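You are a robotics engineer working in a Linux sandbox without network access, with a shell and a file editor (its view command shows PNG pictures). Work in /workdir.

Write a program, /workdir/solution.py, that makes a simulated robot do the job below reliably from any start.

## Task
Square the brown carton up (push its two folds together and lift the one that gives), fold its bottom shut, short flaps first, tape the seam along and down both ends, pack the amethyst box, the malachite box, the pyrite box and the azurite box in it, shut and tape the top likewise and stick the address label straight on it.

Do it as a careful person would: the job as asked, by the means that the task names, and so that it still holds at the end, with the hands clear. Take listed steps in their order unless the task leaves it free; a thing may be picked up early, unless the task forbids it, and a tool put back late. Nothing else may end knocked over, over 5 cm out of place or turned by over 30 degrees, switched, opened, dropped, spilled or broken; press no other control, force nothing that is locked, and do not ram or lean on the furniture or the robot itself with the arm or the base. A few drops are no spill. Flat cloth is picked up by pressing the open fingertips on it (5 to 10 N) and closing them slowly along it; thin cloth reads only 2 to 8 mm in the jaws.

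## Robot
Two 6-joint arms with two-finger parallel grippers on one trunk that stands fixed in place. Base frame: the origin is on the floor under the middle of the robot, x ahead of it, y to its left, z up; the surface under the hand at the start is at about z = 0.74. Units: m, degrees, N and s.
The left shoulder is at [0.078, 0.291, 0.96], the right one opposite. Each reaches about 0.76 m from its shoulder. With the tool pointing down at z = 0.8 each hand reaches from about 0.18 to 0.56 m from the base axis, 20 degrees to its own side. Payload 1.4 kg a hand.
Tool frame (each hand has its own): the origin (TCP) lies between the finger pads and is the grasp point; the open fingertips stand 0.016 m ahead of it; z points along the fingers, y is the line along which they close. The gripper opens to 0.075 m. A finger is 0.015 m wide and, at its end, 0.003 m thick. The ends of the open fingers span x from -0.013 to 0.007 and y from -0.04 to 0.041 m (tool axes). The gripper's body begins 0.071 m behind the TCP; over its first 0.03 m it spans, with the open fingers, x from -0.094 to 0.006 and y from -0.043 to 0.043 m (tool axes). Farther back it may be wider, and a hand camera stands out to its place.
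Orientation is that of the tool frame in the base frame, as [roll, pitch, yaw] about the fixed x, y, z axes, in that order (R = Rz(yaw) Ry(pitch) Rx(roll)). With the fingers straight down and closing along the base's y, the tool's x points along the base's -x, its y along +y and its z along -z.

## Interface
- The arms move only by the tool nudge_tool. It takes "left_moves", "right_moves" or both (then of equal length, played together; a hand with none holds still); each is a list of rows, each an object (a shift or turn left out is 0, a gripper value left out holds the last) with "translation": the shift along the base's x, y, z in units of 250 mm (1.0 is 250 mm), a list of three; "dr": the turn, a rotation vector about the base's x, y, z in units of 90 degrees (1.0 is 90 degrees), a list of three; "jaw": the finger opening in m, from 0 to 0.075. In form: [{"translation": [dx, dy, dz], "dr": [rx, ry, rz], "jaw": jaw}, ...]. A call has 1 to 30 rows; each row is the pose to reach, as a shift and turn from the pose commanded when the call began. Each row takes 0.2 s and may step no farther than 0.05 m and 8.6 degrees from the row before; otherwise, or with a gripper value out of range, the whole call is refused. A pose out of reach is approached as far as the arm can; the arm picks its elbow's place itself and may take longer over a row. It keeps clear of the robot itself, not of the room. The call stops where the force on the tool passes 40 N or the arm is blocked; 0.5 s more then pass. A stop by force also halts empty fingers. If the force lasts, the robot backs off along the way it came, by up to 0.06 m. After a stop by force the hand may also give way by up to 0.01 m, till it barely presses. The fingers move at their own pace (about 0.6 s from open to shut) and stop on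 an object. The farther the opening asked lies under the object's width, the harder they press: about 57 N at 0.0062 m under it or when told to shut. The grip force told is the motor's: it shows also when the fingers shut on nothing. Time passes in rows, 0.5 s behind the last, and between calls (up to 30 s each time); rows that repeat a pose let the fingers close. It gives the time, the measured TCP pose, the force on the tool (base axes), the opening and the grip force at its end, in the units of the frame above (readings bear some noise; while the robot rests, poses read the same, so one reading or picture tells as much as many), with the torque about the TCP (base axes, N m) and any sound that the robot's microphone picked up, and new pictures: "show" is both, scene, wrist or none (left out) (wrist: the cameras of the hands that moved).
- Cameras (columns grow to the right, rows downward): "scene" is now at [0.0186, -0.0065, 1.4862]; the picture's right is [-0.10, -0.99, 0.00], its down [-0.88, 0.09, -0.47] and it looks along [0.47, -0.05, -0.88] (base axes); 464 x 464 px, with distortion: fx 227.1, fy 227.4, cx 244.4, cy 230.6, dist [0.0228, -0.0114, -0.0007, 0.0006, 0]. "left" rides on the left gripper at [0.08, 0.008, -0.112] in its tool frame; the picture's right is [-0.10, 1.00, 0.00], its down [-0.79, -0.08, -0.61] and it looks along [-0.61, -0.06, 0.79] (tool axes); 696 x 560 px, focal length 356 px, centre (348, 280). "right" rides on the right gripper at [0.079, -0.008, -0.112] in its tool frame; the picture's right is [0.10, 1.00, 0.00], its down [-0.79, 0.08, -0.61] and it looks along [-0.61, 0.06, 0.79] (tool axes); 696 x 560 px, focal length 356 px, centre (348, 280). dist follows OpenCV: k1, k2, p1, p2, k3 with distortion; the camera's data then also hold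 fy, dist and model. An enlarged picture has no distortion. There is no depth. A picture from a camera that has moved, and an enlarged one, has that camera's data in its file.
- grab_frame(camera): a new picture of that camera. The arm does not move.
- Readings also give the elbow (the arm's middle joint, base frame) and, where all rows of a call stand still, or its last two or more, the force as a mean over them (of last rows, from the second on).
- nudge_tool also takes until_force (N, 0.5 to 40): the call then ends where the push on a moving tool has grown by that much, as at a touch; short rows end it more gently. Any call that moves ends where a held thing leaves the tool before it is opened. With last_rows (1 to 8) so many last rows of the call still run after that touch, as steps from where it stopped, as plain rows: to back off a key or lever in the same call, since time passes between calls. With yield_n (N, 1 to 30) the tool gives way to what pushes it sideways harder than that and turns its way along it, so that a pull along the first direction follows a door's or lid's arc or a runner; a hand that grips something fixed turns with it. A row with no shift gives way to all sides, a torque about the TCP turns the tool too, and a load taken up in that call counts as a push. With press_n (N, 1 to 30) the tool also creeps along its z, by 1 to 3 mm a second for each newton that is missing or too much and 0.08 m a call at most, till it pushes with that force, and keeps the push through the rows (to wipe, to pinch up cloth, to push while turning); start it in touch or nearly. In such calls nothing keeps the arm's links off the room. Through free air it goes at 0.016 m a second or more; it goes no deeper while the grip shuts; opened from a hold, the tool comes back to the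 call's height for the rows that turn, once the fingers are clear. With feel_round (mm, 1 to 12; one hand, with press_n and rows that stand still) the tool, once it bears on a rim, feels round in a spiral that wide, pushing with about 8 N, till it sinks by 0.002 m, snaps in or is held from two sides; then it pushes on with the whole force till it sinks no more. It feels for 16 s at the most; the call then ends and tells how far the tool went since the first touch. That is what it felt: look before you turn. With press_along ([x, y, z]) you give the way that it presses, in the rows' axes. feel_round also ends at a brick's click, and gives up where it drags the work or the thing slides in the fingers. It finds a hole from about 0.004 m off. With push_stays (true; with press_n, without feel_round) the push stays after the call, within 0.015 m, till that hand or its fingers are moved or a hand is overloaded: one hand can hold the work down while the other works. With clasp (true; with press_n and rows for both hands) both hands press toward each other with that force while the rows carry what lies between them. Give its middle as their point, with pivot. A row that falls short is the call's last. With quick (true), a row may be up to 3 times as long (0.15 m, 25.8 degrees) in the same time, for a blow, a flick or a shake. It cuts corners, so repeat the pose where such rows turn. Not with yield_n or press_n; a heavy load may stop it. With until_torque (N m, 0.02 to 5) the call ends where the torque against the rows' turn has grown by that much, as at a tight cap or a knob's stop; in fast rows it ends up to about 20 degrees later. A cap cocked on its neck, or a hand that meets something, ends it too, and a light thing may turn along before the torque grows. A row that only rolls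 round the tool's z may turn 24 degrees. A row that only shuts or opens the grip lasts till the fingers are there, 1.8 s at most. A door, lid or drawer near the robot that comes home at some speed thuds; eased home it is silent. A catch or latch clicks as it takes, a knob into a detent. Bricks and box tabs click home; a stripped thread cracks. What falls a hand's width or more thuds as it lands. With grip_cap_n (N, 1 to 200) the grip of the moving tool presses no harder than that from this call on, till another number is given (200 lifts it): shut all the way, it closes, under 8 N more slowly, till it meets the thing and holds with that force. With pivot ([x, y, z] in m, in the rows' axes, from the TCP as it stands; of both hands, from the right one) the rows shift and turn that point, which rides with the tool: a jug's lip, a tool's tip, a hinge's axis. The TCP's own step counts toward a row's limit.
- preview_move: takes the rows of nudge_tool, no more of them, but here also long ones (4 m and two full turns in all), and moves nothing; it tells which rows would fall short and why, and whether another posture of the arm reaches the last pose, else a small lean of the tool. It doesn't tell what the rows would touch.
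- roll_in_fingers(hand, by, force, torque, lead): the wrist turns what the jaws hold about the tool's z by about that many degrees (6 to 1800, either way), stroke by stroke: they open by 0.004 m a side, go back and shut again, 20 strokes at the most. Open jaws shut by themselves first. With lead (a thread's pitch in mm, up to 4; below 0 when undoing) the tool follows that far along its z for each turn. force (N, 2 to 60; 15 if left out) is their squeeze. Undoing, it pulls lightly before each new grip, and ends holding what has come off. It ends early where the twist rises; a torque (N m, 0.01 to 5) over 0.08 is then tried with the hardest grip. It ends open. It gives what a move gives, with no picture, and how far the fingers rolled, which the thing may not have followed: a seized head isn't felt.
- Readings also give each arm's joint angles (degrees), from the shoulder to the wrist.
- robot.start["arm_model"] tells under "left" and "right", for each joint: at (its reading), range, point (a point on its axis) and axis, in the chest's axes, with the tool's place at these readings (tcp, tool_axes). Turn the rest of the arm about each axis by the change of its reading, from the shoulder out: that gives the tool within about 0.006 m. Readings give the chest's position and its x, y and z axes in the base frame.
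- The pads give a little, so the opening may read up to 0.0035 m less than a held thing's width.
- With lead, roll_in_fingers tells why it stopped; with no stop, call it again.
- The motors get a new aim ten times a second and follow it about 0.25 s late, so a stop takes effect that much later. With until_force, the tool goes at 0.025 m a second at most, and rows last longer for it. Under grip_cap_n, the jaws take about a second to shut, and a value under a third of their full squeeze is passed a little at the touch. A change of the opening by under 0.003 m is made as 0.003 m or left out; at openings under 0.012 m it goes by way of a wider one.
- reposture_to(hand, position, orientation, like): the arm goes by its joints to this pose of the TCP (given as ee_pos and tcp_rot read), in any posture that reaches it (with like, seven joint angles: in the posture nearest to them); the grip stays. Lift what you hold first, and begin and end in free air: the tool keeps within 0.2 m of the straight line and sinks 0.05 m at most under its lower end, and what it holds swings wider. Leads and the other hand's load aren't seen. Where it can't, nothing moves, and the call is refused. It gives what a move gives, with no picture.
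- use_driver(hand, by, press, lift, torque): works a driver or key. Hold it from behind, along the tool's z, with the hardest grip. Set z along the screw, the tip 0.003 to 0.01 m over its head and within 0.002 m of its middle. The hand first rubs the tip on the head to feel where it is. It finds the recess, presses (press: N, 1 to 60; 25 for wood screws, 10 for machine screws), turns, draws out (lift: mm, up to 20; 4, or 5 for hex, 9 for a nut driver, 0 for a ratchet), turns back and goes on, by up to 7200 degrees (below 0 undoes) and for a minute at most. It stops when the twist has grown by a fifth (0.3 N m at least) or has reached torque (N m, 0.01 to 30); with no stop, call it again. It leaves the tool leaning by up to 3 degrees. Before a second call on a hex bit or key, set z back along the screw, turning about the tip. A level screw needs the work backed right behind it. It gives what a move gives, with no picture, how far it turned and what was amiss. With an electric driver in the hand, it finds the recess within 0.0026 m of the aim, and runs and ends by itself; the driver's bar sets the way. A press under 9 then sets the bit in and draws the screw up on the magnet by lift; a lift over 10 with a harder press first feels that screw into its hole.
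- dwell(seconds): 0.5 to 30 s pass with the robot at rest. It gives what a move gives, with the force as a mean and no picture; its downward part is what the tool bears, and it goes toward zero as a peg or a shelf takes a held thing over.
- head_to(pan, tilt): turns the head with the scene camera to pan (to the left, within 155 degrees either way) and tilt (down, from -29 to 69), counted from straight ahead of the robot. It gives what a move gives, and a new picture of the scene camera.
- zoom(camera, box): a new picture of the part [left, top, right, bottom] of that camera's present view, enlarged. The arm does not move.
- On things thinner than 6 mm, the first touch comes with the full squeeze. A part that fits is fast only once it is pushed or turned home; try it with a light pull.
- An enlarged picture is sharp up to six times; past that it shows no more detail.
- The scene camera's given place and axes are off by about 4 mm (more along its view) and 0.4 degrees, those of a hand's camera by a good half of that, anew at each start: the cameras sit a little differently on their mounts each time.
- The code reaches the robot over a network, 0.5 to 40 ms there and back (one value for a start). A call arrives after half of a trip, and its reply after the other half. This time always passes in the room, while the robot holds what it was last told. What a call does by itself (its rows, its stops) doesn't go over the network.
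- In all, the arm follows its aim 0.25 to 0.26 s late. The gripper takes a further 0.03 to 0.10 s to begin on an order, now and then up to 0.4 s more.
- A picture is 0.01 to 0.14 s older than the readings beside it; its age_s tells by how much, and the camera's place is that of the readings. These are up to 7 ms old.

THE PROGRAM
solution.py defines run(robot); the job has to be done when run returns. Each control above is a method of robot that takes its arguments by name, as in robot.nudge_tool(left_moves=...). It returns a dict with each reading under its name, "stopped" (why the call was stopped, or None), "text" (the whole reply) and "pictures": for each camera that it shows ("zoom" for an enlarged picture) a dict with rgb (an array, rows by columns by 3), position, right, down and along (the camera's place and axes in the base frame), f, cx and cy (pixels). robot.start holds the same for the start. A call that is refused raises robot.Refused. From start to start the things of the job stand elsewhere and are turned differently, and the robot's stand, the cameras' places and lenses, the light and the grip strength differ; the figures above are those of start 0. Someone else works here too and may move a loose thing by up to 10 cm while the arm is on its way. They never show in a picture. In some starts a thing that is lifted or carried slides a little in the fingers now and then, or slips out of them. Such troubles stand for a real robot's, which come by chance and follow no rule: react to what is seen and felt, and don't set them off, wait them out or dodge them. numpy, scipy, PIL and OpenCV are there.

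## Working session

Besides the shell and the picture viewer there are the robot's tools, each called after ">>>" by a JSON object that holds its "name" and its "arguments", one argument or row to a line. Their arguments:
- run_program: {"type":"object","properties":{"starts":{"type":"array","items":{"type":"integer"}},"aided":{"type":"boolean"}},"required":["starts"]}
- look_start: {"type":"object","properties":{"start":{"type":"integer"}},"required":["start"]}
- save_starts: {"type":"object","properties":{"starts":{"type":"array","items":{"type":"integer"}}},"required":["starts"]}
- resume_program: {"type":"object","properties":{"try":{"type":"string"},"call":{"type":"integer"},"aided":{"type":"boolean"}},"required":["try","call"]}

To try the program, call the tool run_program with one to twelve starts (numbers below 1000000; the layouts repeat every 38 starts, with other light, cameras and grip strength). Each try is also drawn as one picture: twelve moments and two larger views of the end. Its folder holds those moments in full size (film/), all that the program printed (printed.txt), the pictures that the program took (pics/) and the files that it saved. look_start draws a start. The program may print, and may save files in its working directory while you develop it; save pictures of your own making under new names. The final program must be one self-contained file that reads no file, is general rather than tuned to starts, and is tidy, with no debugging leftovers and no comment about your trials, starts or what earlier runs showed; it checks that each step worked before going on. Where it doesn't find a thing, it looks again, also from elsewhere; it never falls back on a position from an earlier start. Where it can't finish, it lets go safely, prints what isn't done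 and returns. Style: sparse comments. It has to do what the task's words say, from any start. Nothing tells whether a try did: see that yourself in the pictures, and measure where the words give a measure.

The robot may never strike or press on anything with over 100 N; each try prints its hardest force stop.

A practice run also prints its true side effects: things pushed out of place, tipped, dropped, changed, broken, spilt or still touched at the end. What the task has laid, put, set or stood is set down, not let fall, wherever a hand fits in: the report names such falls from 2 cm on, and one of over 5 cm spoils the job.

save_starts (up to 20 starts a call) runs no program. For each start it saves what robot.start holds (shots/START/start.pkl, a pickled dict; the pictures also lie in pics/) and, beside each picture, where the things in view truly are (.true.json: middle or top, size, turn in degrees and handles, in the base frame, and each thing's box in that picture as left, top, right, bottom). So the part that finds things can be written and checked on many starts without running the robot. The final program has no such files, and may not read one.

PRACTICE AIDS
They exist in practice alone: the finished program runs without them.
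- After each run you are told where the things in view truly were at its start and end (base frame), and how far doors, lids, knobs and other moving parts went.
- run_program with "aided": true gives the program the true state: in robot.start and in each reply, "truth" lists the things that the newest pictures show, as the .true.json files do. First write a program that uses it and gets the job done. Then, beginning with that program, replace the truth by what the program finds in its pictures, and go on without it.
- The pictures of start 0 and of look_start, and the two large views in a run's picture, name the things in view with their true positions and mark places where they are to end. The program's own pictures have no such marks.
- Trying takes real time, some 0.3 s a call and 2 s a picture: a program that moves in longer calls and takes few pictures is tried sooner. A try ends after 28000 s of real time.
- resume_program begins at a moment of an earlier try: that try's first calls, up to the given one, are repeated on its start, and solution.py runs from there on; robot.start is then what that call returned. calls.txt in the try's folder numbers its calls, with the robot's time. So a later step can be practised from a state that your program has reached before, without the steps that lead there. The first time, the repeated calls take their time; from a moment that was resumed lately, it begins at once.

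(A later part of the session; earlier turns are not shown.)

```bash
cd /workdir && wc -l src/*.py && cat src/f_open.py
```

```text
   147 src/a_kin.py
    63 src/a_shape.py
   183 src/b_bot.py
   189 src/c_things.py
   360 src/d_eye.py
   203 src/e_job.py
   415 src/f_open.py
   111 src/g_flaps.py
   236 src/h_boxes.py
   343 src/i_tape.py
   154 src/j_label.py
    86 src/z_run.py
   113 src/zz_dev.py
  2603 total


# ------------------------------------------------------ opening the carton

class Folds:
    """Fingertips at both folds of the flat carton.

    It only gives to a push between its two layers. At the fold that stays, closed tips on the table meet that
    height; at the other, the hand leans with its fingers a little apart, one on the table and one at the fold.
    """
    JAW = 0.012

    def __init__(self, bot, carton, along, lean=26):
        self.bot, self.carton, self.along, self.lean = bot, carton, along, lean
        self.stay, self.lift = ('right', 'left') if carton.turned else ('left', 'right')
        self.side = SIDE[self.stay]
        self.across = carton.right * self.side
        self.foot = carton.place((along, 0, TABLE)) - self.across * 0.175
        self.at = {self.stay: vec(-0.003, -0.003 * self.side, 0.016), self.lift: vec(-0.003, (self.JAW / 2 + 0.003) * self.side, 0.016)}
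        self.floor = {self.stay: 0.003, self.lift: 0.008}

    def points(self, angle, out=0.0):
        fold = self.foot + self.across * (0.21 + 0.14 * cos(angle) + out) + UP * 0.14 * sin(angle)
        return {self.stay: self.foot - self.across * out + UP * self.floor[self.stay], self.lift: fold + UP * self.floor[self.lift]}

    def pose(self, hand, P, side, force):
        return self.bot.pose(hand, P, down(self.carton.yaw, 0, -side * SIDE[hand]), self.JAW * (hand == self.lift), self.at[hand], force)

    def goal(self, angle, force=0.0, out=0.0, up=0.0, bear=0.0):
        P = self.points(angle, out)
        push = unit(P[self.stay] - P[self.lift]) * force - UP * bear * 0.6 * (angle == 0)
        return {self.stay: self.pose(self.stay, P[self.stay] + UP * up, np.interp(angle, (30, 80), (26, 34)), self.across * force - UP * bear),
                self.lift: self.pose(self.lift, P[self.lift] + UP * up, self.lean, push)}

    def corner(self, angle, force, up=0.0):
        """The lifting hand alone, bearing down on its fold once that is past square."""
        push = -(UP + self.across * 0.35 * (angle < 125)) * force
        return {self.lift: self.pose(self.lift, self.points(angle)[self.lift] + UP * up, np.interp(angle, (92, 125), (self.lean, 12)), push)}

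    def span(self):
        return np.linalg.norm(self.bot.point('left', self.at['left']) - self.bot.point('right', self.at['right']))

    def reach(self):
        return least_room(self.goal(0, out=0.02, up=0.04), self.goal(0, 8, bear=5), self.goal(6, 21, bear=5), self.goal(92, 4),
                          self.goal(92, out=0.025, up=0.02), self.corner(120, 6), self.corner(138, 6))


def between(a, b, t):
    return replace(a, centre=a.centre + (b.centre - a.centre) * t, yaw=a.yaw + (b.yaw - a.yaw) * t)


def opened(flat):
    return replace(flat, centre=flat.centre + flat.right * (0.07 if flat.turned else -0.07), stance='lying')


def plan_folds(job):
    """Where the flat is best opened, and the balls that fill the room which this takes."""
    bot, flat, stand = job.bot, job.carton, gun_stand(job)
    side = -1 if flat.turned else 1
    ideal = job.spot + vec(0.02, -0.03 - 0.07 * side, 0)
    rim = dots(rectangle(0.118, 0.177, TABLE + 0.005), 0.025)[0]
    leaning = np.array([(x, (0.18 + d) * side, TABLE + d) for x in np.linspace(-0.118, 0.118, 9) for d in (0.015, 0.033, 0.055, 0.075)])

    def rate(there, along):
        folds = Folds(bot, there, along)
        clasp = Clasp(opened(there).middle, there.yaw, -22 if there.centre[0] < 0.36 else -10).goal(bot, out=0.025, up=0.03)
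        card = np.vstack([between(flat, there, t).place(rim) for t in (0.35, 0.7, 1)] + [there.place(leaning)])
        middles, radii = bot.sweep(folds.goal(0, out=0.02))
        balls = np.vstack([middles, card]), np.r_[radii, np.full(len(card), -0.006)]
        reach = min(folds.reach(), least_room(clasp) + 4)
        label, gun, aside = (300 * max(0, 0.016 - gap(*balls, thing.blocks())) for thing in (job.label, job.gun, stand))
        cost = (sum(gap(*balls, box.blocks()) < 0.012 for box in job.boxes.values())
                + label + min(gun, 1.2 + aside) + 0.3 * max(0, 10 - reach) + max(0, 4 - reach)
                + 100 * max(0, job.table_from + 0.07 - min(there.centre[0], folds.foot[0] + 0.045))
                + 4 * apart(there.centre, ideal) + 0.01 * abs(there.yaw) + 3 * abs(along) + 0.4 * (there is not flat)
                + 12 * max(0, 0.36 - there.centre[0]))
        return cost, folds, balls
    places = [flat] + [replace(flat, centre=ideal + vec(x, y, 0), yaw=yaw) for x in np.arange(-0.08, 0.061, 0.02)
                       for y in np.arange(-0.1, 0.101, 0.02) for yaw in (-12, 0, 12)]
    return min((rate(there, along) for there in places for along in (-0.035, 0)), key=lambda r: r[0])[1:]


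def slide_flat(job, there, pull):
    """Closed fingertips press on the flat carton and draw it along, each with this force."""
    bot, flat = job.bot, job.carton
    spots = {h: vec(-0.03, 0.085 * s, TABLE + 0.013) for h, s in SIDE.items()}

    def on(carton, press=0.0, drag=0.0, up=0.0):
        goal = {}
        for h, s in SIDE.items():
            P, way = carton.place(spots[h]) + UP * up, there.place(spots[h]) - flat.place(spots[h])
            more = np.clip((apart(P, (0.06, 0.3 * s)) - 0.45) * 8, 0, 1)
            lean = np.interp(P[0], (0.29, 0.38), (-12, 8)) + 12 * more
            goal[h] = bot.pose(h, P, down(0, lean, -(22 + 6 * more) * s), 0, vec(0, 0, 0.016),
                               way / max(np.linalg.norm(way), 0.012) * drag - UP * press)
        return goal
    job.travel(on(flat, up=0.03))
    bot.settle(*HANDS)
    bot.go(on(flat), on(flat, 4), step=0.008)
    bot.go(*[on(between(flat, there, t), 4, pull) for t in np.linspace(0, 1, 5)], step=0.01)
    bot.go(on(there, 2), on(there), on(there, up=0.04), step=0.01)
    job.carton = there


def come_to_folds(job):
    """Makes room, slides the flat to its place and brings the hands over its folds."""
    for _ in range(5):
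        folds, balls = plan_folds(job)
        if gap(*balls, job.gun.blocks()) < min(0.012, gap(*balls, gun_stand(job).blocks()) - 0.004):
            move_gun(job, gun_stand(job))
            job.look_round()
        if clear_boxes(job, balls):
            continue
        for pull in (4, 4.5, 5.5):
            if job.carton.differs(folds.carton, 0.009, 4):
                slide_flat(job, folds.carton, pull)
            job.travel(folds.goal(0, out=0.02, up=0.06))
            job.bot.settle(*HANDS)
            job.carton, score = fit(job.look(level(job.carton.centre, 0.76), 0.55), job.carton, 0.04, 10)
            if score < 0.42 or not job.carton.differs(folds.carton, 0.011, 5):
                break
        found = Folds(job.bot, job.carton, folds.along, (26, 24, 28, 22, 27)[job.attempt % 5])
        print('   folds', mm(folds.carton.centre[:2]), round(folds.carton.yaw), round(folds.reach()), 'found', mm(job.carton.centre[:2]), round(job.carton.yaw), round(found.reach()))
        if score >= 0.42 and found.reach() > min(0, folds.reach() - 4) and job.boxes_stay():
            return found
        job.look_round()
    raise Trouble('there is no room to open the carton')


def push_open(job):
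    bot, folds = job.bot, come_to_folds(job)
    stay, lift = folds.stay, folds.lift

    def give_up(why, *angles):
        bot.go(*[folds.goal(a, 6, bear=2) for a in angles], folds.goal(0), folds.goal(0, out=0.015), step=0.012)
        raise Trouble(why)
    bot.go(folds.goal(0, out=0.02, up=0.012), hold=1)
    bot.go(folds.goal(0, out=0.02, up=-0.008), step=0.007)
    felt = {h: bot.point(h, folds.at[h])[2] - TABLE for h in HANDS}
    if any(felt[h] > folds.floor[h] + 0.007 + 0.002 * job.attempt for h in HANDS):
        raise Trouble('something lies under the fingers')
    folds.floor = felt
    bot.go(folds.goal(0, 2, bear=2.5), folds.goal(0, 5, bear=3), folds.goal(0, 8, bear=5), step=0.008)
    flat = folds.span()
    for angle, force, bear in ((5, 14, 5), (6, 20 + min(job.attempt, 3), 5), (16, 17, 4), (30, 12, 3), (45, 8, 2)):
        if folds.span() < 0.312 - 0.0005 * angle:
            give_up('a finger slipped off its fold')
        bot.go(folds.goal(angle, force, bear=bear), step=0.012, turn=4)
    if flat - folds.span() < 0.012:
        give_up('the carton did not open', 30, 15, 0)
    bot.go(*[folds.goal(angle, force, bear=2) for angle, force in ((60, 6), (75, 5), (92, 4))], step=0.012, turn=4)
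    job.expect(opened(job.carton))

    # Leaned well past square for a while, the creases spring back to square.
    corner = folds.corner
    bot.go(corner(94, 9), step=0.01, hold=2)
    bot.go({stay: folds.goal(92, out=0.012)[stay]}, {stay: folds.goal(92, out=0.025, up=0.05)[stay]})
    job.park(stay)
    bot.go(corner(105, 8), corner(120, 6), corner(132, 6), corner(138, 6), step=0.012)
    bot.wait(10)
    bot.go(corner(125, 3), corner(110, 0, 0.002), corner(95, 0, 0.004), corner(85, 0, 0.008), corner(80, 0, 0.05), step=0.012)


def square_up(job):
    if job.carton.stance == 'flat':
        push_open(job)
    job.park()
    job.see_carton()


@dataclass(frozen=True, eq=False)
class Clasp:
    """Closed fingertips on both end walls.

    pitch turns the hands about the line between them. The right one is set off by askew and the left one
    against it, so that their push shears the carton.
    """
    point: np.ndarray
    yaw: float
    pitch: float = 0.0
    askew: tuple = (0, 0, 0)

    def goal(self, bot, force=0.0, out=0.0, up=0.0, bear=0.0):
        goal, turn = {}, rot(UP, self.yaw)
        for h, s in SIDE.items():
            P = self.point + turn @ (EY * (LENGTH / 2 + 0.0025 + out) - self.askew) * s + UP * up
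            goal[h] = bot.pose(h, P, turn @ rot(EY, self.pitch) @ down(0, 0, -32 * s), 0, vec(0, -0.003 * s, 0.015),
                               turn @ EY * -s * force + UP * bear)
        return goal

    def reach(self, bot):
        return least_room(self.goal(bot, out=0.035, up=0.03), self.goal(bot, out=0.025), self.goal(bot, 3.5))


def best_pitch(bot, *cartons):
    return max((-14, -6, -22, 2, 10), key=lambda pitch: min(8, *(Clasp(each.middle, each.yaw, pitch).reach(bot) for each in cartons)))


def take_by_ends(job, grip, force, **how):
    """Clasps the carton at a point that is counted from its middle."""
    def clasp():
        return Clasp(job.carton.middle + rot(UP, job.carton.yaw) @ grip, job.carton.yaw, **how)
    bot = job.bot
    job.hover(lambda: clasp().goal(bot, out=0.025), 0.03)
    bot.go(clasp().goal(bot, out=0.02))
    bot.settle(*HANDS)
    bot.go(clasp().goal(bot), clasp().goal(bot, force), step=0.008)
    return clasp()


def let_go(bot, clasp):
    bot.go(clasp.goal(bot), clasp.goal(bot, out=0.025), step=0.01)
    bot.go(clasp.goal(bot, out=0.035, up=0.03))


def slide(job, moved, askew=(0, 0, 0)):
    pitch = best_pitch(job.bot, job.carton, moved)
    take_by_ends(job, np.zeros(3), 3, pitch=pitch, askew=askew)
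    job.expect(moved)
    there = Clasp(moved.middle, moved.yaw, pitch, askew)
    job.bot.go(there.goal(job.bot, 3), step=0.01, turn=3)
    let_go(job.bot, there)
    job.see_carton()


@dataclass(frozen=True, eq=False)
class Raising:
    """The left hand, come aslant, on the upper flap at the near end of the lying carton, which it stands up there."""
    lying: Carton
    there: Carton
    aslant: float
    LEAD = 25

    def stage(self, angle, up):
        """The carton's middle and turn. Up to the hand's own lead it rises on its edge; from there on it hangs free."""
        corner = vec(self.there.middle[2] - TABLE, 0, -(WIDTH + CARD) / 2)
        t = max(0, (angle - self.LEAD) / (90 - self.LEAD))
        tipped = self.lying.middle + rot(UP, self.lying.yaw) @ (corner - rot(EY, min(angle, self.LEAD)) @ corner)
        middle = level(tipped + (self.there.middle - tipped) * t, TABLE - (rot(EY, angle) @ corner)[2] + 0.02 + up)
        return middle, rot(UP, self.lying.yaw * (1 - t))

    def goal(self, bot, angle, up=0.0, back=0.0, jaw=None):
        middle, turn = self.stage(angle, up)
        R = turn @ rot(EY, max(angle, self.LEAD)) @ frame(heading(self.aslant), UP)
        return {'left': bot.pose('left', middle + turn @ rot(EY, angle) @ vec(-0.088, 0.025, WIDTH / 2) - R[:, 2] * back, R, jaw)}

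    def reach(self, bot):
        return least_room(self.goal(bot, 0, 0, 0.075, 0.07), self.goal(bot, 0, -0.012, 0, 0.07), self.goal(bot, 92, 0.016))

    def clearance(self, blocks):
        """How far the far end keeps from the blocks on its way; hanging, it trails the hand."""
        rim = np.array([(self.there.middle[2] - TABLE, y, z) for y in np.linspace(-0.108, 0.108, 9) for z in np.linspace(-0.073, 0.073, 7)])
        stages = [(angle, *self.stage(angle, -0.005)) for angle in (0, 25, 45, 60, 75, 90)]
        return gap(np.vstack([middle + rim @ (turn @ rot(EY, angle)).T + EX * 0.025 * (angle > 45) for angle, middle, turn in stages]), 0, blocks)


def best_raising(job, lying, stance):
    there = replace(lying, yaw=0, skew=0, stance=stance, flaps=UNFOLDED if stance == 'upright' else lying.flaps)
    others, plans = job.blocks(job.carton), []
    for aside in (0, 0.02, 0.04):
        raising = max((Raising(lying, replace(there, centre=job.spot - EY * aside), aslant) for aslant in (-45, -51, -57)),
                      key=lambda raising: min(raising.reach(job.bot), 12))
        if plans and raising.reach(job.bot) < 2:
            break
        plans.append(raising)
        if raising.clearance(others) > 0.03:
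            break
    return plans[-1]


def lying_place(job):
    """Where the carton can lie clear of the other things, and be stood up again."""
    rim, others = dots(rectangle(0.118, 0.108, LABEL_Z) + rectangle(0.118, 0.108, 0.76), 0.02)[0], job.blocks(job.carton)

    def cost(lying):
        raising = best_raising(job, lying, 'bottom up')
        return (0.5 * max(0, 3 - raising.reach(job.bot)) + 20 * apart(lying.centre, job.spot + EX * 0.025)
                + 300 * max(0, 0.015 - gap(lying.place(rim), 0, others)) + 150 * max(0, 0.025 - raising.clearance(others))
                + 300 * max(0, job.table_from + 0.135 - lying.centre[0]))
    return min((replace(job.carton, centre=job.spot + vec(x, y, 0), yaw=0, skew=0, stance='lying')
                for x in (0.015, 0.025, 0.035, 0.045, 0.055) for y in (0, -0.02, -0.04, -0.06)), key=cost)


def lay_down(job):
    """Tips the standing carton ahead on to its far wall.

    The wrists turn just as fast as it rises on its edge, so it is all one whether it turns with them or swings between
    the fingertips.
    """
    bot, force, there = job.bot, 3.5, replace(lying_place(job), turned=False)
    grip = vec(-0.028, 0, -0.007 if job.carton.flaps[NEAR] > 45 else 0.004)
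    end = there.middle + rot(EY, 90) @ grip
    edge = level(there.middle - EX * (WALL / 2 + FLAP), TABLE)

    def arc(angle):
        return edge + rot(EY, angle - 90) @ (end - edge)

    def utmost(point, yaw, pitches):
        fine = [p for p in pitches if least_room(Clasp(point, yaw, p).goal(bot, out=0.03, up=0.03)) > 4]
        return fine[0] if fine else pitches[-1]
    first = utmost(job.carton.middle + rot(UP, job.carton.yaw) @ grip, job.carton.yaw, np.arange(-39, -10, 3))
    turn = min(57, utmost(end, 0, np.arange(21, 0, -3)) - first)
    start = take_by_ends(job, grip, force, pitch=first)
    # With its heavy end swinging under, the shut carton may go all the way round.
    job.expect(there, *[replace(there, stance='upright', flaps=UNFOLDED)] * (there.flaps[NEAR] > 45))
    rise = [Clasp(level(start.point + (arc(46) - start.point) * t, arc(min(turn * t, 42))[2] + 0.01), start.yaw * (1 - t), first + turn * t)
            for t in np.linspace(0, 1, 9)[1:]]
    bot.go(*[clasp.goal(bot, force, bear=0.25) for clasp in rise], step=0.008, turn=4)
    roll = [Clasp(P, 0, first + turn) for P in (arc(46), arc(58), arc(72) - UP * 0.003, end + UP * 0.018, end - vec(0.025, 0, 0.003))]
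    for clasp in roll:
        bot.go(clasp.goal(bot, force, bear=-0.5), step=0.008)
    let_go(bot, roll[-1])
    job.recognise()
    if job.carton.stance == 'bottom up':
        raise Trouble('the carton did not tip over')


def raise_up(job, stance):
    """Stands the lying carton on its far end."""
    bot, lead = job.bot, Raising.LEAD
    raising = best_raising(job, job.carton, stance)
    if (raising.reach(bot) < 2 or raising.clearance(job.blocks(job.carton)) < 0.02) and job.carton.differs(lying_place(job), 0.012, 6):
        slide(job, lying_place(job))
        job.park('right')
        raising = best_raising(job, job.carton, stance)
    job.hover(lambda: replace(raising, lying=job.carton).goal(bot, 0, 0, 0.075, 0.07), 0)
    hold = functools.partial(replace(raising, lying=job.carton).goal, bot)
    bot.go(hold(0, -0.008, 0.05))
    bot.settle('left')
    bot.go(hold(0, -0.012), step=0.012)
    bot.grip('left', 0, rows=7, grip_cap_n=9)
    job.expect(raising.there)
    bot.go(hold(lead / 3), hold(lead * 2 / 3), hold(lead), step=0.008)
    if not 0.0005 < bot.grip('left', 0, grip_cap_n=30) < 0.008:
        raise Trouble('the flap is not in the fingers')
    for angles in ((lead, 40, 50), (60, 70), (80,)):
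        bot.go(*[hold(a, 0.016) for a in angles], step=0.01, turn=4)
    bot.go(hold(92, 0.006), hold(90, -0.018), step=0.006, turn=4, hold=1)
    if bot.lag('left')[2] > 0.025:
        # Its far edge has come to rest on something.
        aside = replace(raising.there, centre=raising.there.centre - vec(0.015, 0.025, 0))
        hold = functools.partial(replace(raising, lying=job.carton, there=aside).goal, bot)
        bot.go(hold(90, 0.075), hold(92, 0.006), hold(90, -0.018), step=0.008, hold=1)
    bot.go(hold(90, -0.018, jaw=0.03), hold=3)
    bot.go(hold(90, -0.012, 0.065), step=0.012)
    job.recognise()
    if job.carton.stance == 'lying':
        raise Trouble('the carton does not stand')


def stand_up(job):
    """A carton that lay with its bottom away from the robot needs two more quarter turns."""
    while job.carton.stance == 'lying' or job.carton.turned:
        if job.carton.stance == 'lying':
            raise_up(job, 'bottom up')
        else:
            lay_down(job)
    straighten(job)


def turn_upright(job):
    if job.carton.stance == 'bottom up':
        straighten(job)
        lay_down(job)
    if job.carton.stance == 'lying':
        raise_up(job, 'upright')


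def straighten(job, yaw=0.0, within=7.0):
    """Slides the standing carton back to the work spot, and square, where it has drifted."""
    for _ in range(3):
        skew = job.carton.skew
        if not job.carton.differs(Thing(job.spot, yaw), 0.018, within) and -5 < skew < 12:
            return
        askew = EX * (0.018 if skew < -3 else 0.005 * (job.carton.stance == 'bottom up' and skew < 6))
        slide(job, replace(job.carton, centre=job.spot, yaw=yaw, skew=0), askew)


def cheeks(bot, M, yaw, force=0.0, out=0.0):
    """Closed fingertips on both long walls, for any yaw from 0 to -180."""
    def through(*values):
        return np.interp(-yaw, (0, 90, 180), values)
    more = max(0, M[0] - 0.39) * 250
    axes = {'left': down(through(0, -10, 0), through(22, 18, 25 + more), through(-33, -35, -47)),
            'right': down(0, through(5 + more, 10, 22), 33)}
    return {h: bot.pose(h, M - heading(yaw) * SIDE[h] * (WIDTH / 2 + 0.008 + out) - UP * 0.018, axes[h], 0,
                        force=heading(yaw) * SIDE[h] * force) for h in HANDS}


def turn_round(job):
    """Turns the shut carton till its taped end is on the left."""
    bot = job.bot

    def taped_yaw():
        pic = job.see_carton()
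        return job.carton.yaw - 180 * (not seam_is_taped(pic, job.carton, (0.07, 0.09)))
    if job.attempt and wrap(taped_yaw() + 90) < -50:
        return straighten(job)
    yaw = wrap(taped_yaw() + 90) - 90 if job.attempt else job.carton.yaw
    job.hover(lambda: cheeks(bot, job.carton.at(), yaw + wrap(job.carton.yaw - yaw, 180), out=0.025), 0.045)
    M, yaw = job.carton.at(), yaw + wrap(job.carton.yaw - yaw, 180)
    there = level(job.spot, M[2])
    bot.go(cheeks(bot, M, yaw, out=0.025))
    bot.settle(*HANDS)
    job.carton = replace(job.carton, yaw=90)
    job.expect(replace(job.carton, centre=job.spot, yaw=2))
    bot.go(cheeks(bot, M, yaw), cheeks(bot, M, yaw, 3), step=0.012)
    bot.go(*[cheeks(bot, M + (there - M) * t, yaw + (-196 - yaw) * t, 3) for t in np.linspace(0, 1, 30)[1:]], turn=7)
    free = cheeks(bot, there, -196, out=0.02)
    bot.go(free, {h: raised(pose, 0.045) for h, pose in free.items()}, step=0.015)
    job.park()
    job.recognise()
    if abs(wrap(taped_yaw() + 180)) > 40:
        raise Trouble('the carton did not turn round')
    straighten(job)
```

```bash
cd /workdir && cat src/e_job.py src/z_run.py src/zz_dev.py
```

```text
# --------------------------------------------------------------------- job

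BOXES = ('amethyst', 'malachite', 'pyrite', 'azurite')
HEAD = (-10, 58)


class Job:
    """What is known of the things, and the ways to look at them."""

    def __init__(self, robot):
        self.robot, self.bot = robot, Bot(robot)
        self.camera = self.carton = self.label = self.gun = self.gun_home = self.gun_from = self.gun_grip = self.spot = None
        self.boxes, self.packed, self.held_box = {}, [], None
        self.others, self.label_state, self.label_side, self.label_flip = [], 'on its feeder', 0, 1
        self.table_from = 0.0
        self.attempt = 0
        self.berth = 0  # mm of extra clearance, after something has stopped the fingers at a box

    def blocks(self, *but):
        things = [self.carton, self.label, self.gun, *self.boxes.values()]
        return [k for thing in things if thing is not None and thing not in but for k in thing.blocks()]

    def travel(self, goal, *but, pace=0.04):
        self.bot.travel(goal, self.blocks(*but), pace)

    def park(self, *hands):
        self.travel({h: (*links(h, PARK)[4:], None) for h in hands or HANDS})

    def turn_head(self, pan, tilt):
        self.camera = Picture(self.bot.note(self.robot.head_to(pan=pan, tilt=tilt))['pictures']['scene'])

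    def shade(self):
        middles, radii = [], []
        for h in HANDS:
            pose = self.bot.read(h)
            shoulder, elbow = links(h, joints(h, *pose)[0])[:2]
            hand = self.bot.balls(h, pose)
            middles += [hand[0], np.linspace(shoulder, elbow, 7), np.linspace(elbow, hand[0][-7], 4)]
            radii += [hand[1] + 0.005, np.full(7, 0.062), np.linspace(0.075, 0.045, 4)]
        return np.vstack(middles), np.concatenate(radii)

    def look(self, P, span):
        """An enlarged picture by the head's camera of so many metres round a point."""
        half = int(np.clip(self.camera.scale(P) * span / 2, 39, 230))
        u, v = (int(np.clip(c, half, 464 - half)) for c in self.camera.pixel(P))
        reply = self.bot.note(self.robot.zoom(camera='scene', box=[u - half, v - half, u + half, v + half]))
        return Picture(reply['pictures']['zoom'], self.shade())

    def look_from(self, hand):
        data = dict(self.bot.note(self.robot.grab_frame(camera=hand))['pictures'][hand])
        data['position'] = vec(*data['position']) - self.bot.offset[hand]
        fingers = np.vstack([hand_balls(self.bot.width(hand))[7:], *self.bot.load[hand]])
        p, R = self.bot.read(hand)
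        return Picture(data, (p - self.bot.offset[hand] + fingers[:, :3] @ R.T, fingers[:, 3]))

    def views(self):
        """Pictures of the table by the head's camera, then with the head turned, then by the hands' of what is hidden from it."""
        yield [self.look((x, y, TABLE), 0.6) for x, y in ((0.46, 0.22), (0.45, -0.15), (0.47, -0.5))]
        pics = []
        for pan in (15, -35):
            self.turn_head(pan, 52)
            pics += [self.look((x, y, TABLE), 0.6) for x, y in ((0.3, 0.35), (0.6, 0.2), (0.6, -0.3), (0.3, -0.3))]
        self.turn_head(*HEAD)
        yield pics
        if self.spot is not None:
            behind = self.carton.centre + vec(0.15, 0.05, 0), self.carton.centre + vec(0.15, -0.1, 0), self.label.centre + vec(0.13, 0.03, 0)
            inside = [stow_pose(self.bot, PACKING_GRIPS[0], self.carton, 1, *OVER_CARTON)] if self.carton.is_open else []
            for goal in inside + [self.vantage(level(P, 0.77)) for P in behind]:
                self.travel(goal)
                pics = [self.look_from(hand) for hand in goal]
                self.park(*goal)
                yield pics

    def vantage(self, P):
        """The goal from which a hand's camera has the best view of a place."""
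        blocks, rated = self.blocks() + [TABLE_TOP], []
        for hand, yaw, lean, side, far in itertools.product(HANDS, range(-120, 121, 20), (-15, 0, 15), (-40, -20, 0, 20, 40), (0.27, 0.33)):
            R = down(yaw, lean, side)
            eye = P - R @ vec(-0.61, 0, 0.79) * far
            pose = self.bot.pose(hand, eye, R, 0.075, vec(0.08, 0, -0.112))
            safe = min(room(hand, pose), 1000 * gap(*self.bot.balls(hand, pose), blocks) - 25, 6)
            rated.append((safe + 100 * min(0.02, gap(np.linspace(P, eye, 12)[1:], 0, blocks)) + 10 * (eye[2] - P[2]) / far, {hand: pose}))
        return max(rated, key=lambda r: r[0])[1]

    def search(self, finders, may_miss=()):
        """Runs each finder on the views till it has its thing."""
        found = {}
        for pics in self.views():
            found.update({name: finder(pics) for name, finder in finders.items() if found.get(name) is None})
            missing = [name for name, thing in found.items() if thing is None and name not in may_miss]
            if not missing:
                return found
        raise Trouble('not found: ' + ', '.join(missing))

    def find(self, name, finder, last, span):
        """Looks for a thing where it was, then with the arms out of the way, then all over the table."""
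        thing = finder([self.look(level(last.centre, 0.77), span)])
        if thing is None:
            self.park()
            thing = finder([self.look(level(last.centre, 0.77), span + 0.2)]) or self.search({name: finder})[name]
        return thing

    def see_carton(self, *others, **state):
        """Finds the carton as it should be, or else as one of the other guesses; gives the picture."""
        guess = replace(self.carton, **state)
        pic = self.look(level(guess.centre, 0.85), 0.42)
        carton, score = fit_carton(pic, guess, False)
        if score < (0.5 if others else 0.4):
            wide = self.look(level(guess.centre, 0.85), 0.56)
            other, better = max((fit_carton(wide, each, True) for each in (guess, *others)), key=lambda t: t[1])
            if better > score + 0.03 * (other.stance == carton.stance and not carton.differs(other, 0.01, 5)):
                pic, carton, score = wide, other, better
        if score < 0.33:
            raise Trouble('the carton is not as expected')
        self.carton, self.others = carton, []
        return pic

    def expect(self, carton, *others):
        self.carton, self.others = carton, [self.carton, *others]

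    def recognise(self):
        """Finds the carton after a step that may have gone otherwise."""
        if self.carton.flaps[NEAR] > 0 and self.carton.stance != 'lying':
            self.others += [replace(self.carton, flaps=flaps) for flaps in (AJAR, SHUT) if flaps != self.carton.flaps]
        self.see_carton(*self.others)

    def boxes_stay(self):
        """Whether the boxes on the table still lie where they did, as far as they can be seen."""
        if not self.boxes:
            return True
        pic = self.look(level(np.mean([box.centre for box in self.boxes.values()], axis=0), 0.77), 0.6)
        return all(shows_box(pic, name, box, self.carton.blocks() + self.label.blocks()) for name, box in self.boxes.items())

    def look_round(self):
        """With the arms out of the way, finds all that lies on the table, and which boxes are in the open carton."""
        self.park()
        is_open = self.carton is not None and self.carton.is_open
        pic = self.see_carton() if is_open else None
        may_miss = self.packed + [name for name in BOXES if is_open and lies_inside(pic, self.carton, name)]
        finders = {name: functools.partial(find_box, name=name) for name in BOXES if is_open or name not in self.packed}
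        found = self.search({**finders, 'tape gun': find_gun, **({'label': find_label} if self.label_state == 'on its feeder' else {})}, may_miss)
        self.boxes = {name: found[name] for name in finders
                      if found[name] is not None and not (is_open and distance(found[name].centre, self.carton) < 0)}
        self.packed = [name for name in BOXES if name not in self.boxes]
        self.gun, self.label = found['tape gun'], found.get('label', self.label)
        if self.carton is None:
            self.carton = self.search({'carton': find_flat})['carton']
        if self.carton.stance == 'flat':
            self.carton = self.find('carton', find_flat, self.carton, 0.6)

    def hover(self, goal, height):
        """Brings the hands over a goal that depends on the carton, and looks till both agree."""
        for _ in range(3):
            before = self.carton
            self.travel({h: raised(pose, height) for h, pose in goal().items()})
            self.bot.settle(*goal())
            self.see_carton()
            if not before.differs(self.carton, 0.02, 10):
                return
        raise Trouble('the carton does not stay put')


def survey(job):
    job.bot.travel({h: (*links(h, PARK)[4:], None) for h in HANDS}, [block((0.55, 0, TABLE), (0.7, 1.4, 0.2), 0)])
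    job.turn_head(*HEAD)
    job.look_round()
    job.gun_home, job.label_side = job.gun, -1 if job.carton.turned else 1
    nearest = min(thing.centre[0] for thing in (job.carton, *job.boxes.values()))
    job.table_from = find_table_edge(job.look((0.28, 0.03, TABLE), 0.65), min(nearest - 0.01, 0.38))
    job.spot = work_spot(job)


def calibrate(job):
    """Shows the fingertips to the head's camera, which tells how its view lies to each arm's readings."""
    bot, offsets = job.bot, {h: [] for h in HANDS}
    for x, y in ((0.0, 0.05), (0.03, 0.09), (-0.02, 0.07), (0.04, 0.04)):
        job.travel({h: bot.pose(h, job.spot + vec(x, y * s - 0.03, 0.815), down(0, 0, -35 * s), 0) for h, s in SIDE.items()})
        bot.settle(*HANDS)
        pic = job.look((bot.point('left') + bot.point('right')) / 2, 0.3)
        for h in HANDS:
            seen = find_tip(pic, bot.point(h), bot.read(h)[1])
            if seen is not None:
                offsets[h].append(level(bot.point(h) - seen))
        if all(len(found) >= 2 for found in offsets.values()):
            break
    if not all(offsets.values()):
        raise Trouble('the fingertips are not to be seen')
    bot.offset = {h: bot.offset[h] + np.median(found, axis=0) for h, found in offsets.items()}


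def distance(P, thing):
    return gap(level(P, TABLE + 0.006)[None], 0, [(c, half + UP, R) for c, half, R in thing.blocks()])


def work_spot(job):
    """Where the carton can stand and turn, within reach of both arms and with few boxes in the way."""
    def cost(P):
        return (sum(distance(P, box) < 0.15 for box in job.boxes.values()) + 5 * abs(P[0] - 0.37) + 2 * abs(P[1] + 0.07)
                + 100 * max(0, apart(P, (0.06, 0.3)) - 0.52) + 300 * max(0, job.table_from + 0.085 - P[0])
                + 300 * max(0, 0.16 - distance(P, job.label)) + 100 * max(0, 0.15 - distance(P, job.gun)))
    return min((vec(x, y, 0) for x in np.arange(0.34, 0.475, 0.01) for y in np.arange(-0.17, 0.005, 0.01)), key=cost)


# --------------------------------------------------------------------- run

def try_to(action, *arguments):
    try:
        action(*arguments)
    except Trouble as trouble:
        print(trouble)


def draw_back(job, hand):
    """Takes the push off a hand and brings it clear of the work; it keeps a load."""
    bot = job.bot
    has_gun = hand == 'right' and job.gun_grip is not None
    p, R = bot.read(hand)
    parked = np.linalg.norm(p - links(hand, PARK)[4]) < 0.06
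    p = p + UP * (0.035 if has_gun else 0.005)
    bot.go({hand: (p, R, None)}, step=0.01)
    if not bot.load[hand] and 0.001 < bot.width(hand) < 0.066 and (hand, job.label_state) != ('left', 'held'):
        bot.grip(hand, np.clip(bot.width(hand) + 0.012, 0.03, 0.075))
    for way in (UP * 0.06,) if has_gun else (R[:, 2] * -0.05, UP * 0.04):
        if not parked and room(hand, (p + way, R)) > 2:
            p = p + way
            bot.go({hand: (p, R, None)}, step=0.012)


def let_go_safely(job):
    """Sets down what the hands still hold, and parks them."""
    bot = job.bot
    for hand in HANDS:
        if bot.width(hand) < 0.012:
            bot.load[hand] = ()
    if not bot.load['right']:
        job.gun_grip = None
    for hand in HANDS:
        try_to(draw_back, job, hand)
    for hand in HANDS:
        if hand == 'right' and job.gun_grip is not None:
            try_to(put_gun, job, job.gun_from)
        elif bot.load[hand]:
            try_to(put_box, job, *job.held_box)
    try_to(job.park)
    try_to(bot.settle, *(hand for hand in HANDS if not bot.load[hand]))


def recover(job):
    let_go_safely(job)
    if job.spot is not None:
        if job.carton.stance != 'flat' or job.others:
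            job.recognise()
        job.look_round()


ATTEMPTS = 6
SHUTTING = (('fold the short flaps', fold_short_flaps), ('fold the long flaps', fold_long_flaps), ('tape one end', tape_end),
            ('turn the carton round', turn_round), ('tape the other end', tape_end))
STEPS = (('find the things', survey), ('find the fingertips', calibrate), ('square the carton up', square_up),
         ('stand it bottom up', stand_up), *((f'{what} (bottom)', step) for what, step in SHUTTING),
         ('turn it upright', turn_upright), ('pack the boxes', pack), *((f'{what} (top)', step) for what, step in SHUTTING),
         ('stick the label on', stick_label), ('put the tape gun back', return_gun))


def carry_out(job, what, step):
    for job.attempt in range(ATTEMPTS):
        try:
            if job.attempt:
                recover(job)
            step(job)
            return True
        except Trouble as trouble:
            print(f'{what}: {trouble}')
    return False


def run(robot):
    job = Job(robot)
    for done, (what, step) in enumerate(STEPS):
        if not carry_out(job, what, step):
            let_go_safely(job)
            if job.gun is not None and job.gun_home is not None and step is not return_gun:
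                try_to(return_gun, job)
                let_go_safely(job)
            print('Not done: ' + '; '.join(what for what, _ in STEPS[done:]))
            return
    print('All done.')


import pickle, glob, builtins, traceback, os
np.set_printoptions(precision=3, suppress=True, linewidth=200)
def log(*a):
    with open('log.txt', 'a') as f: builtins.print(*a, file=f)
print = log
KNOWN = {}
def truth(b):
    d = {t['name'].replace('brown carton', 'C'): t for t in b.now.get('truth') or []}; KNOWN.update(d); return d
def tcarton(d):
    for a, c in (('C', 'C back wall'), ('C left wall', 'C right wall'), ('C left top flap', 'C right top flap'), ('C left bottom flap', 'C right bottom flap'), ('C front top flap', 'C back top flap'), ('C front bottom flap', 'C back bottom flap')):
        if a in d and c in d: k = 'pivot' if 'flap' in a else 'centre'; return (vec(*d[a][k]) + vec(*d[c][k])) / 2
def tstate(b):
    d = truth(b); m = tcarton(d); s = '' if m is None else 'C' + mm(m)
    if 'C' in d: s += f" y{d['C']['yaw']:.0f} t{d['C']['tilt']}"
    g = lambda n: f"{d[n]['now']:.0f}" if n in d else '?'
    s += ' W' + g('C left wall')
    for e in ('bottom', 'top'): s += f' {e[0].upper()}' + '/'.join(g(f'C {w} {e} flap') for w in ('left', 'right', 'front', 'back'))
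    return s
def inside(b):
    d = truth(b)
    if 'C inside' not in KNOWN: return '?'
    c = KNOWN['C inside']; P = vec(*c.get('centre', c.get('top'))); yaw = wrap(c['yaw'] - 90, 180)
    return ' '.join(f"{n[:3]}{mm((rot(UP, -yaw) @ (vec(*d[n + ' box']['centre']) - level(P))) * vec(1, -1, 1))}y{wrap(d[n + ' box']['yaw'] - yaw, 180):.0f}" for n in BOXES if n + ' box' in d and apart(d[n + ' box']['centre'], P) < 0.12)
def mm(v): return '[' + ' '.join(f'{x*1000:.0f}' for x in v) + ']'
def caller():
    return '<'.join(f.name for f in traceback.extract_stack()[::-1] if f.name[0] not in '<_' and f.name not in ('caller', 'go', 'play', 'run', 'look', 'attempt', 'carry_out'))[:48]
def tgun(b):
    t = truth(b).get('red tape gun')
    return '' if t is None else f"G{mm(t['centre'])}y{t['yaw']:.0f}t{t['tilt']}"
def rollpos(b):
    if JOB.gun_grip is not WORKING: return ''
    c = JOB.carton; d = b.point('right', WORKING.in_hand(ROLLER)) - c.at(); return 'R' + mm((d @ c.right, d @ c.ahead, d[2]))
_play = Bot.play
def _p(self, paths, slack=1.0, **o):
    for h, path in paths.items():
        w = min(path, key=lambda p: room(h, p))
        if room(h, w) < 1.5: log('   !! reach', caller(), h, round(room(h, w)), np.round(joints(h, w[0], w[1])[0]))
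    free = JOB.gun_grip is WORKING and 'right' in paths and self.load['right'] and 'carry_gun' in caller() and len(paths['right']) > 8
    if free and DROP[1] < DROPS and RNG.uniform() < CHANCE:
        k = int(len(paths['right']) * RNG.uniform(0.15, 0.95)); DROP[1] += 1; d, DROP[1] = DROP[1], 99
        _play(self, {h: p[:k] for h, p in paths.items()}, slack, **o)
        log('  FORCED DROP', caller(), rollpos(self)); self.load['right'] = ()
        p, R = self.aim['right']; _play(self, {'right': [(p, R, 0.06)] * 4 + [(p - R[:, 2] * 0.015 * i + UP * 0.005 * i, R, 0.06) for i in (1, 2, 3, 4)] + [(p - R[:, 2] * 0.06 + UP * 0.02, R, 0.0)] * 3}, 5); DROP[1] = d
        JOB.look((0.42, -0.2, 0.8), 0.7); log('     fell', tgun(self), tstate(self))
        raise Trouble('forced drop')
    try: _play(self, paths, slack, **o)
    finally:
        with open('moves.txt', 'a') as f: builtins.print(f"{self.now['t']:.0f}", caller()[:30], *[f"{h[0]}{mm(self.point(h))} e{mm(self.read(h)[0]-self.aim[h][0])} w{self.width(h)*1000:.0f}" for h in paths], rollpos(self), tgun(self) if 'gun' in caller() else '', tstate(self), self.now.pop('sound', ''), file=f)
Bot.play = _p
_Pic = Picture.__init__
def _pi(self, data, shade=None): _Pic(self, data, shade); self.data = data
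Picture.__init__ = _pi
SHOTS = []
def _keep(job, pic, kind):
    os.makedirs('looks', exist_ok=True); b = job.bot
    n = f"looks/{b.now['t']:07.1f}_{len(SHOTS):03d}.pkl"; SHOTS.append(n)
    pickle.dump(dict(data=pic.data, shade=pic.shade, who=caller(), kind=kind, now={k: v for k, v in b.now.items() if k not in ('pictures', 'text')},
                     offset={h: v.copy() for h, v in b.offset.items()}, things=freeze(dict(carton=job.carton, gun=job.gun, label=job.label, **job.boxes))), open(n, 'wb'))
    return pic
def freeze(o):
    if isinstance(o, Thing): return ('THING', type(o).__name__, dict(o.__dict__))
    if isinstance(o, Picture): return ('PIC', o.data)
    if isinstance(o, dict): return {k: freeze(v) for k, v in o.items()}
    return o
def thaw(o):
    if isinstance(o, tuple) and len(o) and isinstance(o[0], str) and o[0] == 'THING': return globals()[o[1]](**{k: v for k, v in o[2].items() if k != 'front'})
    if isinstance(o, tuple) and len(o) and isinstance(o[0], str) and o[0] == 'PIC': return Picture(o[1])
    if isinstance(o, dict): return {k: thaw(v) for k, v in o.items()}
    return o
_look, _lookf, _see = Job.look, Job.look_from, Job.see_carton
Job.look = lambda self, *a: _keep(self, _look(self, *a), 'scene')
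Job.look_from = lambda self, h: _keep(self, _lookf(self, h), h)
_fc = fit_carton
def fit_carton(pic, guess, wide):
    r, sc = _fc(pic, guess, wide); b = JOB.bot; m = tcarton(truth(b))
    e = '' if r is None or m is None else mm((r.centre + KNOWN.get('cam', 0) - m)[:2])
    log(f"  {b.now['t']:.0f} see {caller()[11:].replace('see_carton<', '')[:26]}", r and f'{r.stance[:2]}{mm(r.centre[:2])} y{r.yaw:.0f} s{r.skew:.0f}', f'sc{sc:.2f} err{e}', tstate(b))
    return r, sc
def _key(b): return (round(b.now['t'], 1), *b.now['left_ee_pos'], *b.now['right_ee_pos'])
def run(robot):
    global JOB
    global RNG
    job = JOB = Job(robot); b = job.bot; first = 0; RNG = np.random.default_rng(int(abs(b.now['left_ee_pos'][0]) * 1e4) + SEED)
    if FORCE:
        ck = pickle.load(open('/workdir/runs/' + FORCE, 'rb')); job.__dict__.update(thaw(ck['job'])); b.offset = ck['bot']['offset']; KNOWN.update(ck['known']); first = ck['i']
        recover(job)
    elif b.now['t'] > 1:
        for fn in sorted(glob.glob('/workdir/runs/*/ck_*.pkl'))[::-1]:
            ck = pickle.load(open(fn, 'rb'))
            if abs(ck['key'][0] - b.now['t']) < 0.35 and np.allclose(ck['key'][1:], _key(b)[1:], atol=0.0012):
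                job.__dict__.update(thaw(ck['job'])); b.__dict__.update(ck['bot']); KNOWN.update(ck['known']); first = ck['i']; log('resumed', fn); break
        else: log('NO CHECKPOINT'); return
    for i, (what, step) in enumerate(STEPS):
        if i < first: continue
        pickle.dump(dict(key=_key(b), i=i, known=KNOWN, job=freeze({k: v for k, v in job.__dict__.items() if k not in ('robot', 'bot', 'held_box')}),
                         bot={k: v for k, v in b.__dict__.items() if k not in ('robot', 'now')}), open(f'ck_{i:02d}.pkl', 'wb'))
        if i >= LAST: break
        log(f"== {i} {step.__name__} t={b.now['t']}")
        try:
            if not carry_out(job, '  TROUBLE', step): let_go_safely(job); raise Trouble('gave up')
        except Exception as e:
            log('FAILED', repr(e) if isinstance(e, Trouble) else traceback.format_exc()[-900:]); log(tstate(b)); job.look((0.42, -0.1, 0.8), 0.8); return
        if i == 0 and b.now.get('truth'):
            d = truth(b); es = [vec(*d[n + ' box']['centre']) - k.centre for n, k in job.boxes.items() if n + ' box' in d]
            KNOWN['cam'] = level(np.mean(es, axis=0)) if es else np.zeros(3)
            if CHEAT:
                for h in HANDS: b.offset[h] = KNOWN['cam'].copy()
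            log('  cam', mm(KNOWN['cam'][:2]), 'flat', mm(job.carton.centre[:2]), round(job.carton.yaw), job.carton.turned, 'spot', mm(job.spot[:2]), 'edge', round(job.table_from, 2), 'gun', mm(job.gun.centre[:2]), round(job.gun.yaw))
        if step is calibrate: log('  offsets', *[mm(b.offset[h]) for h in HANDS])
    log('end', b.now['t'], tstate(b))
DROP = [None, 0]; DROPS = 0; CHANCE = 0.6; SEED = 0; LAST = 99; CHEAT = False; FORCE = None
```

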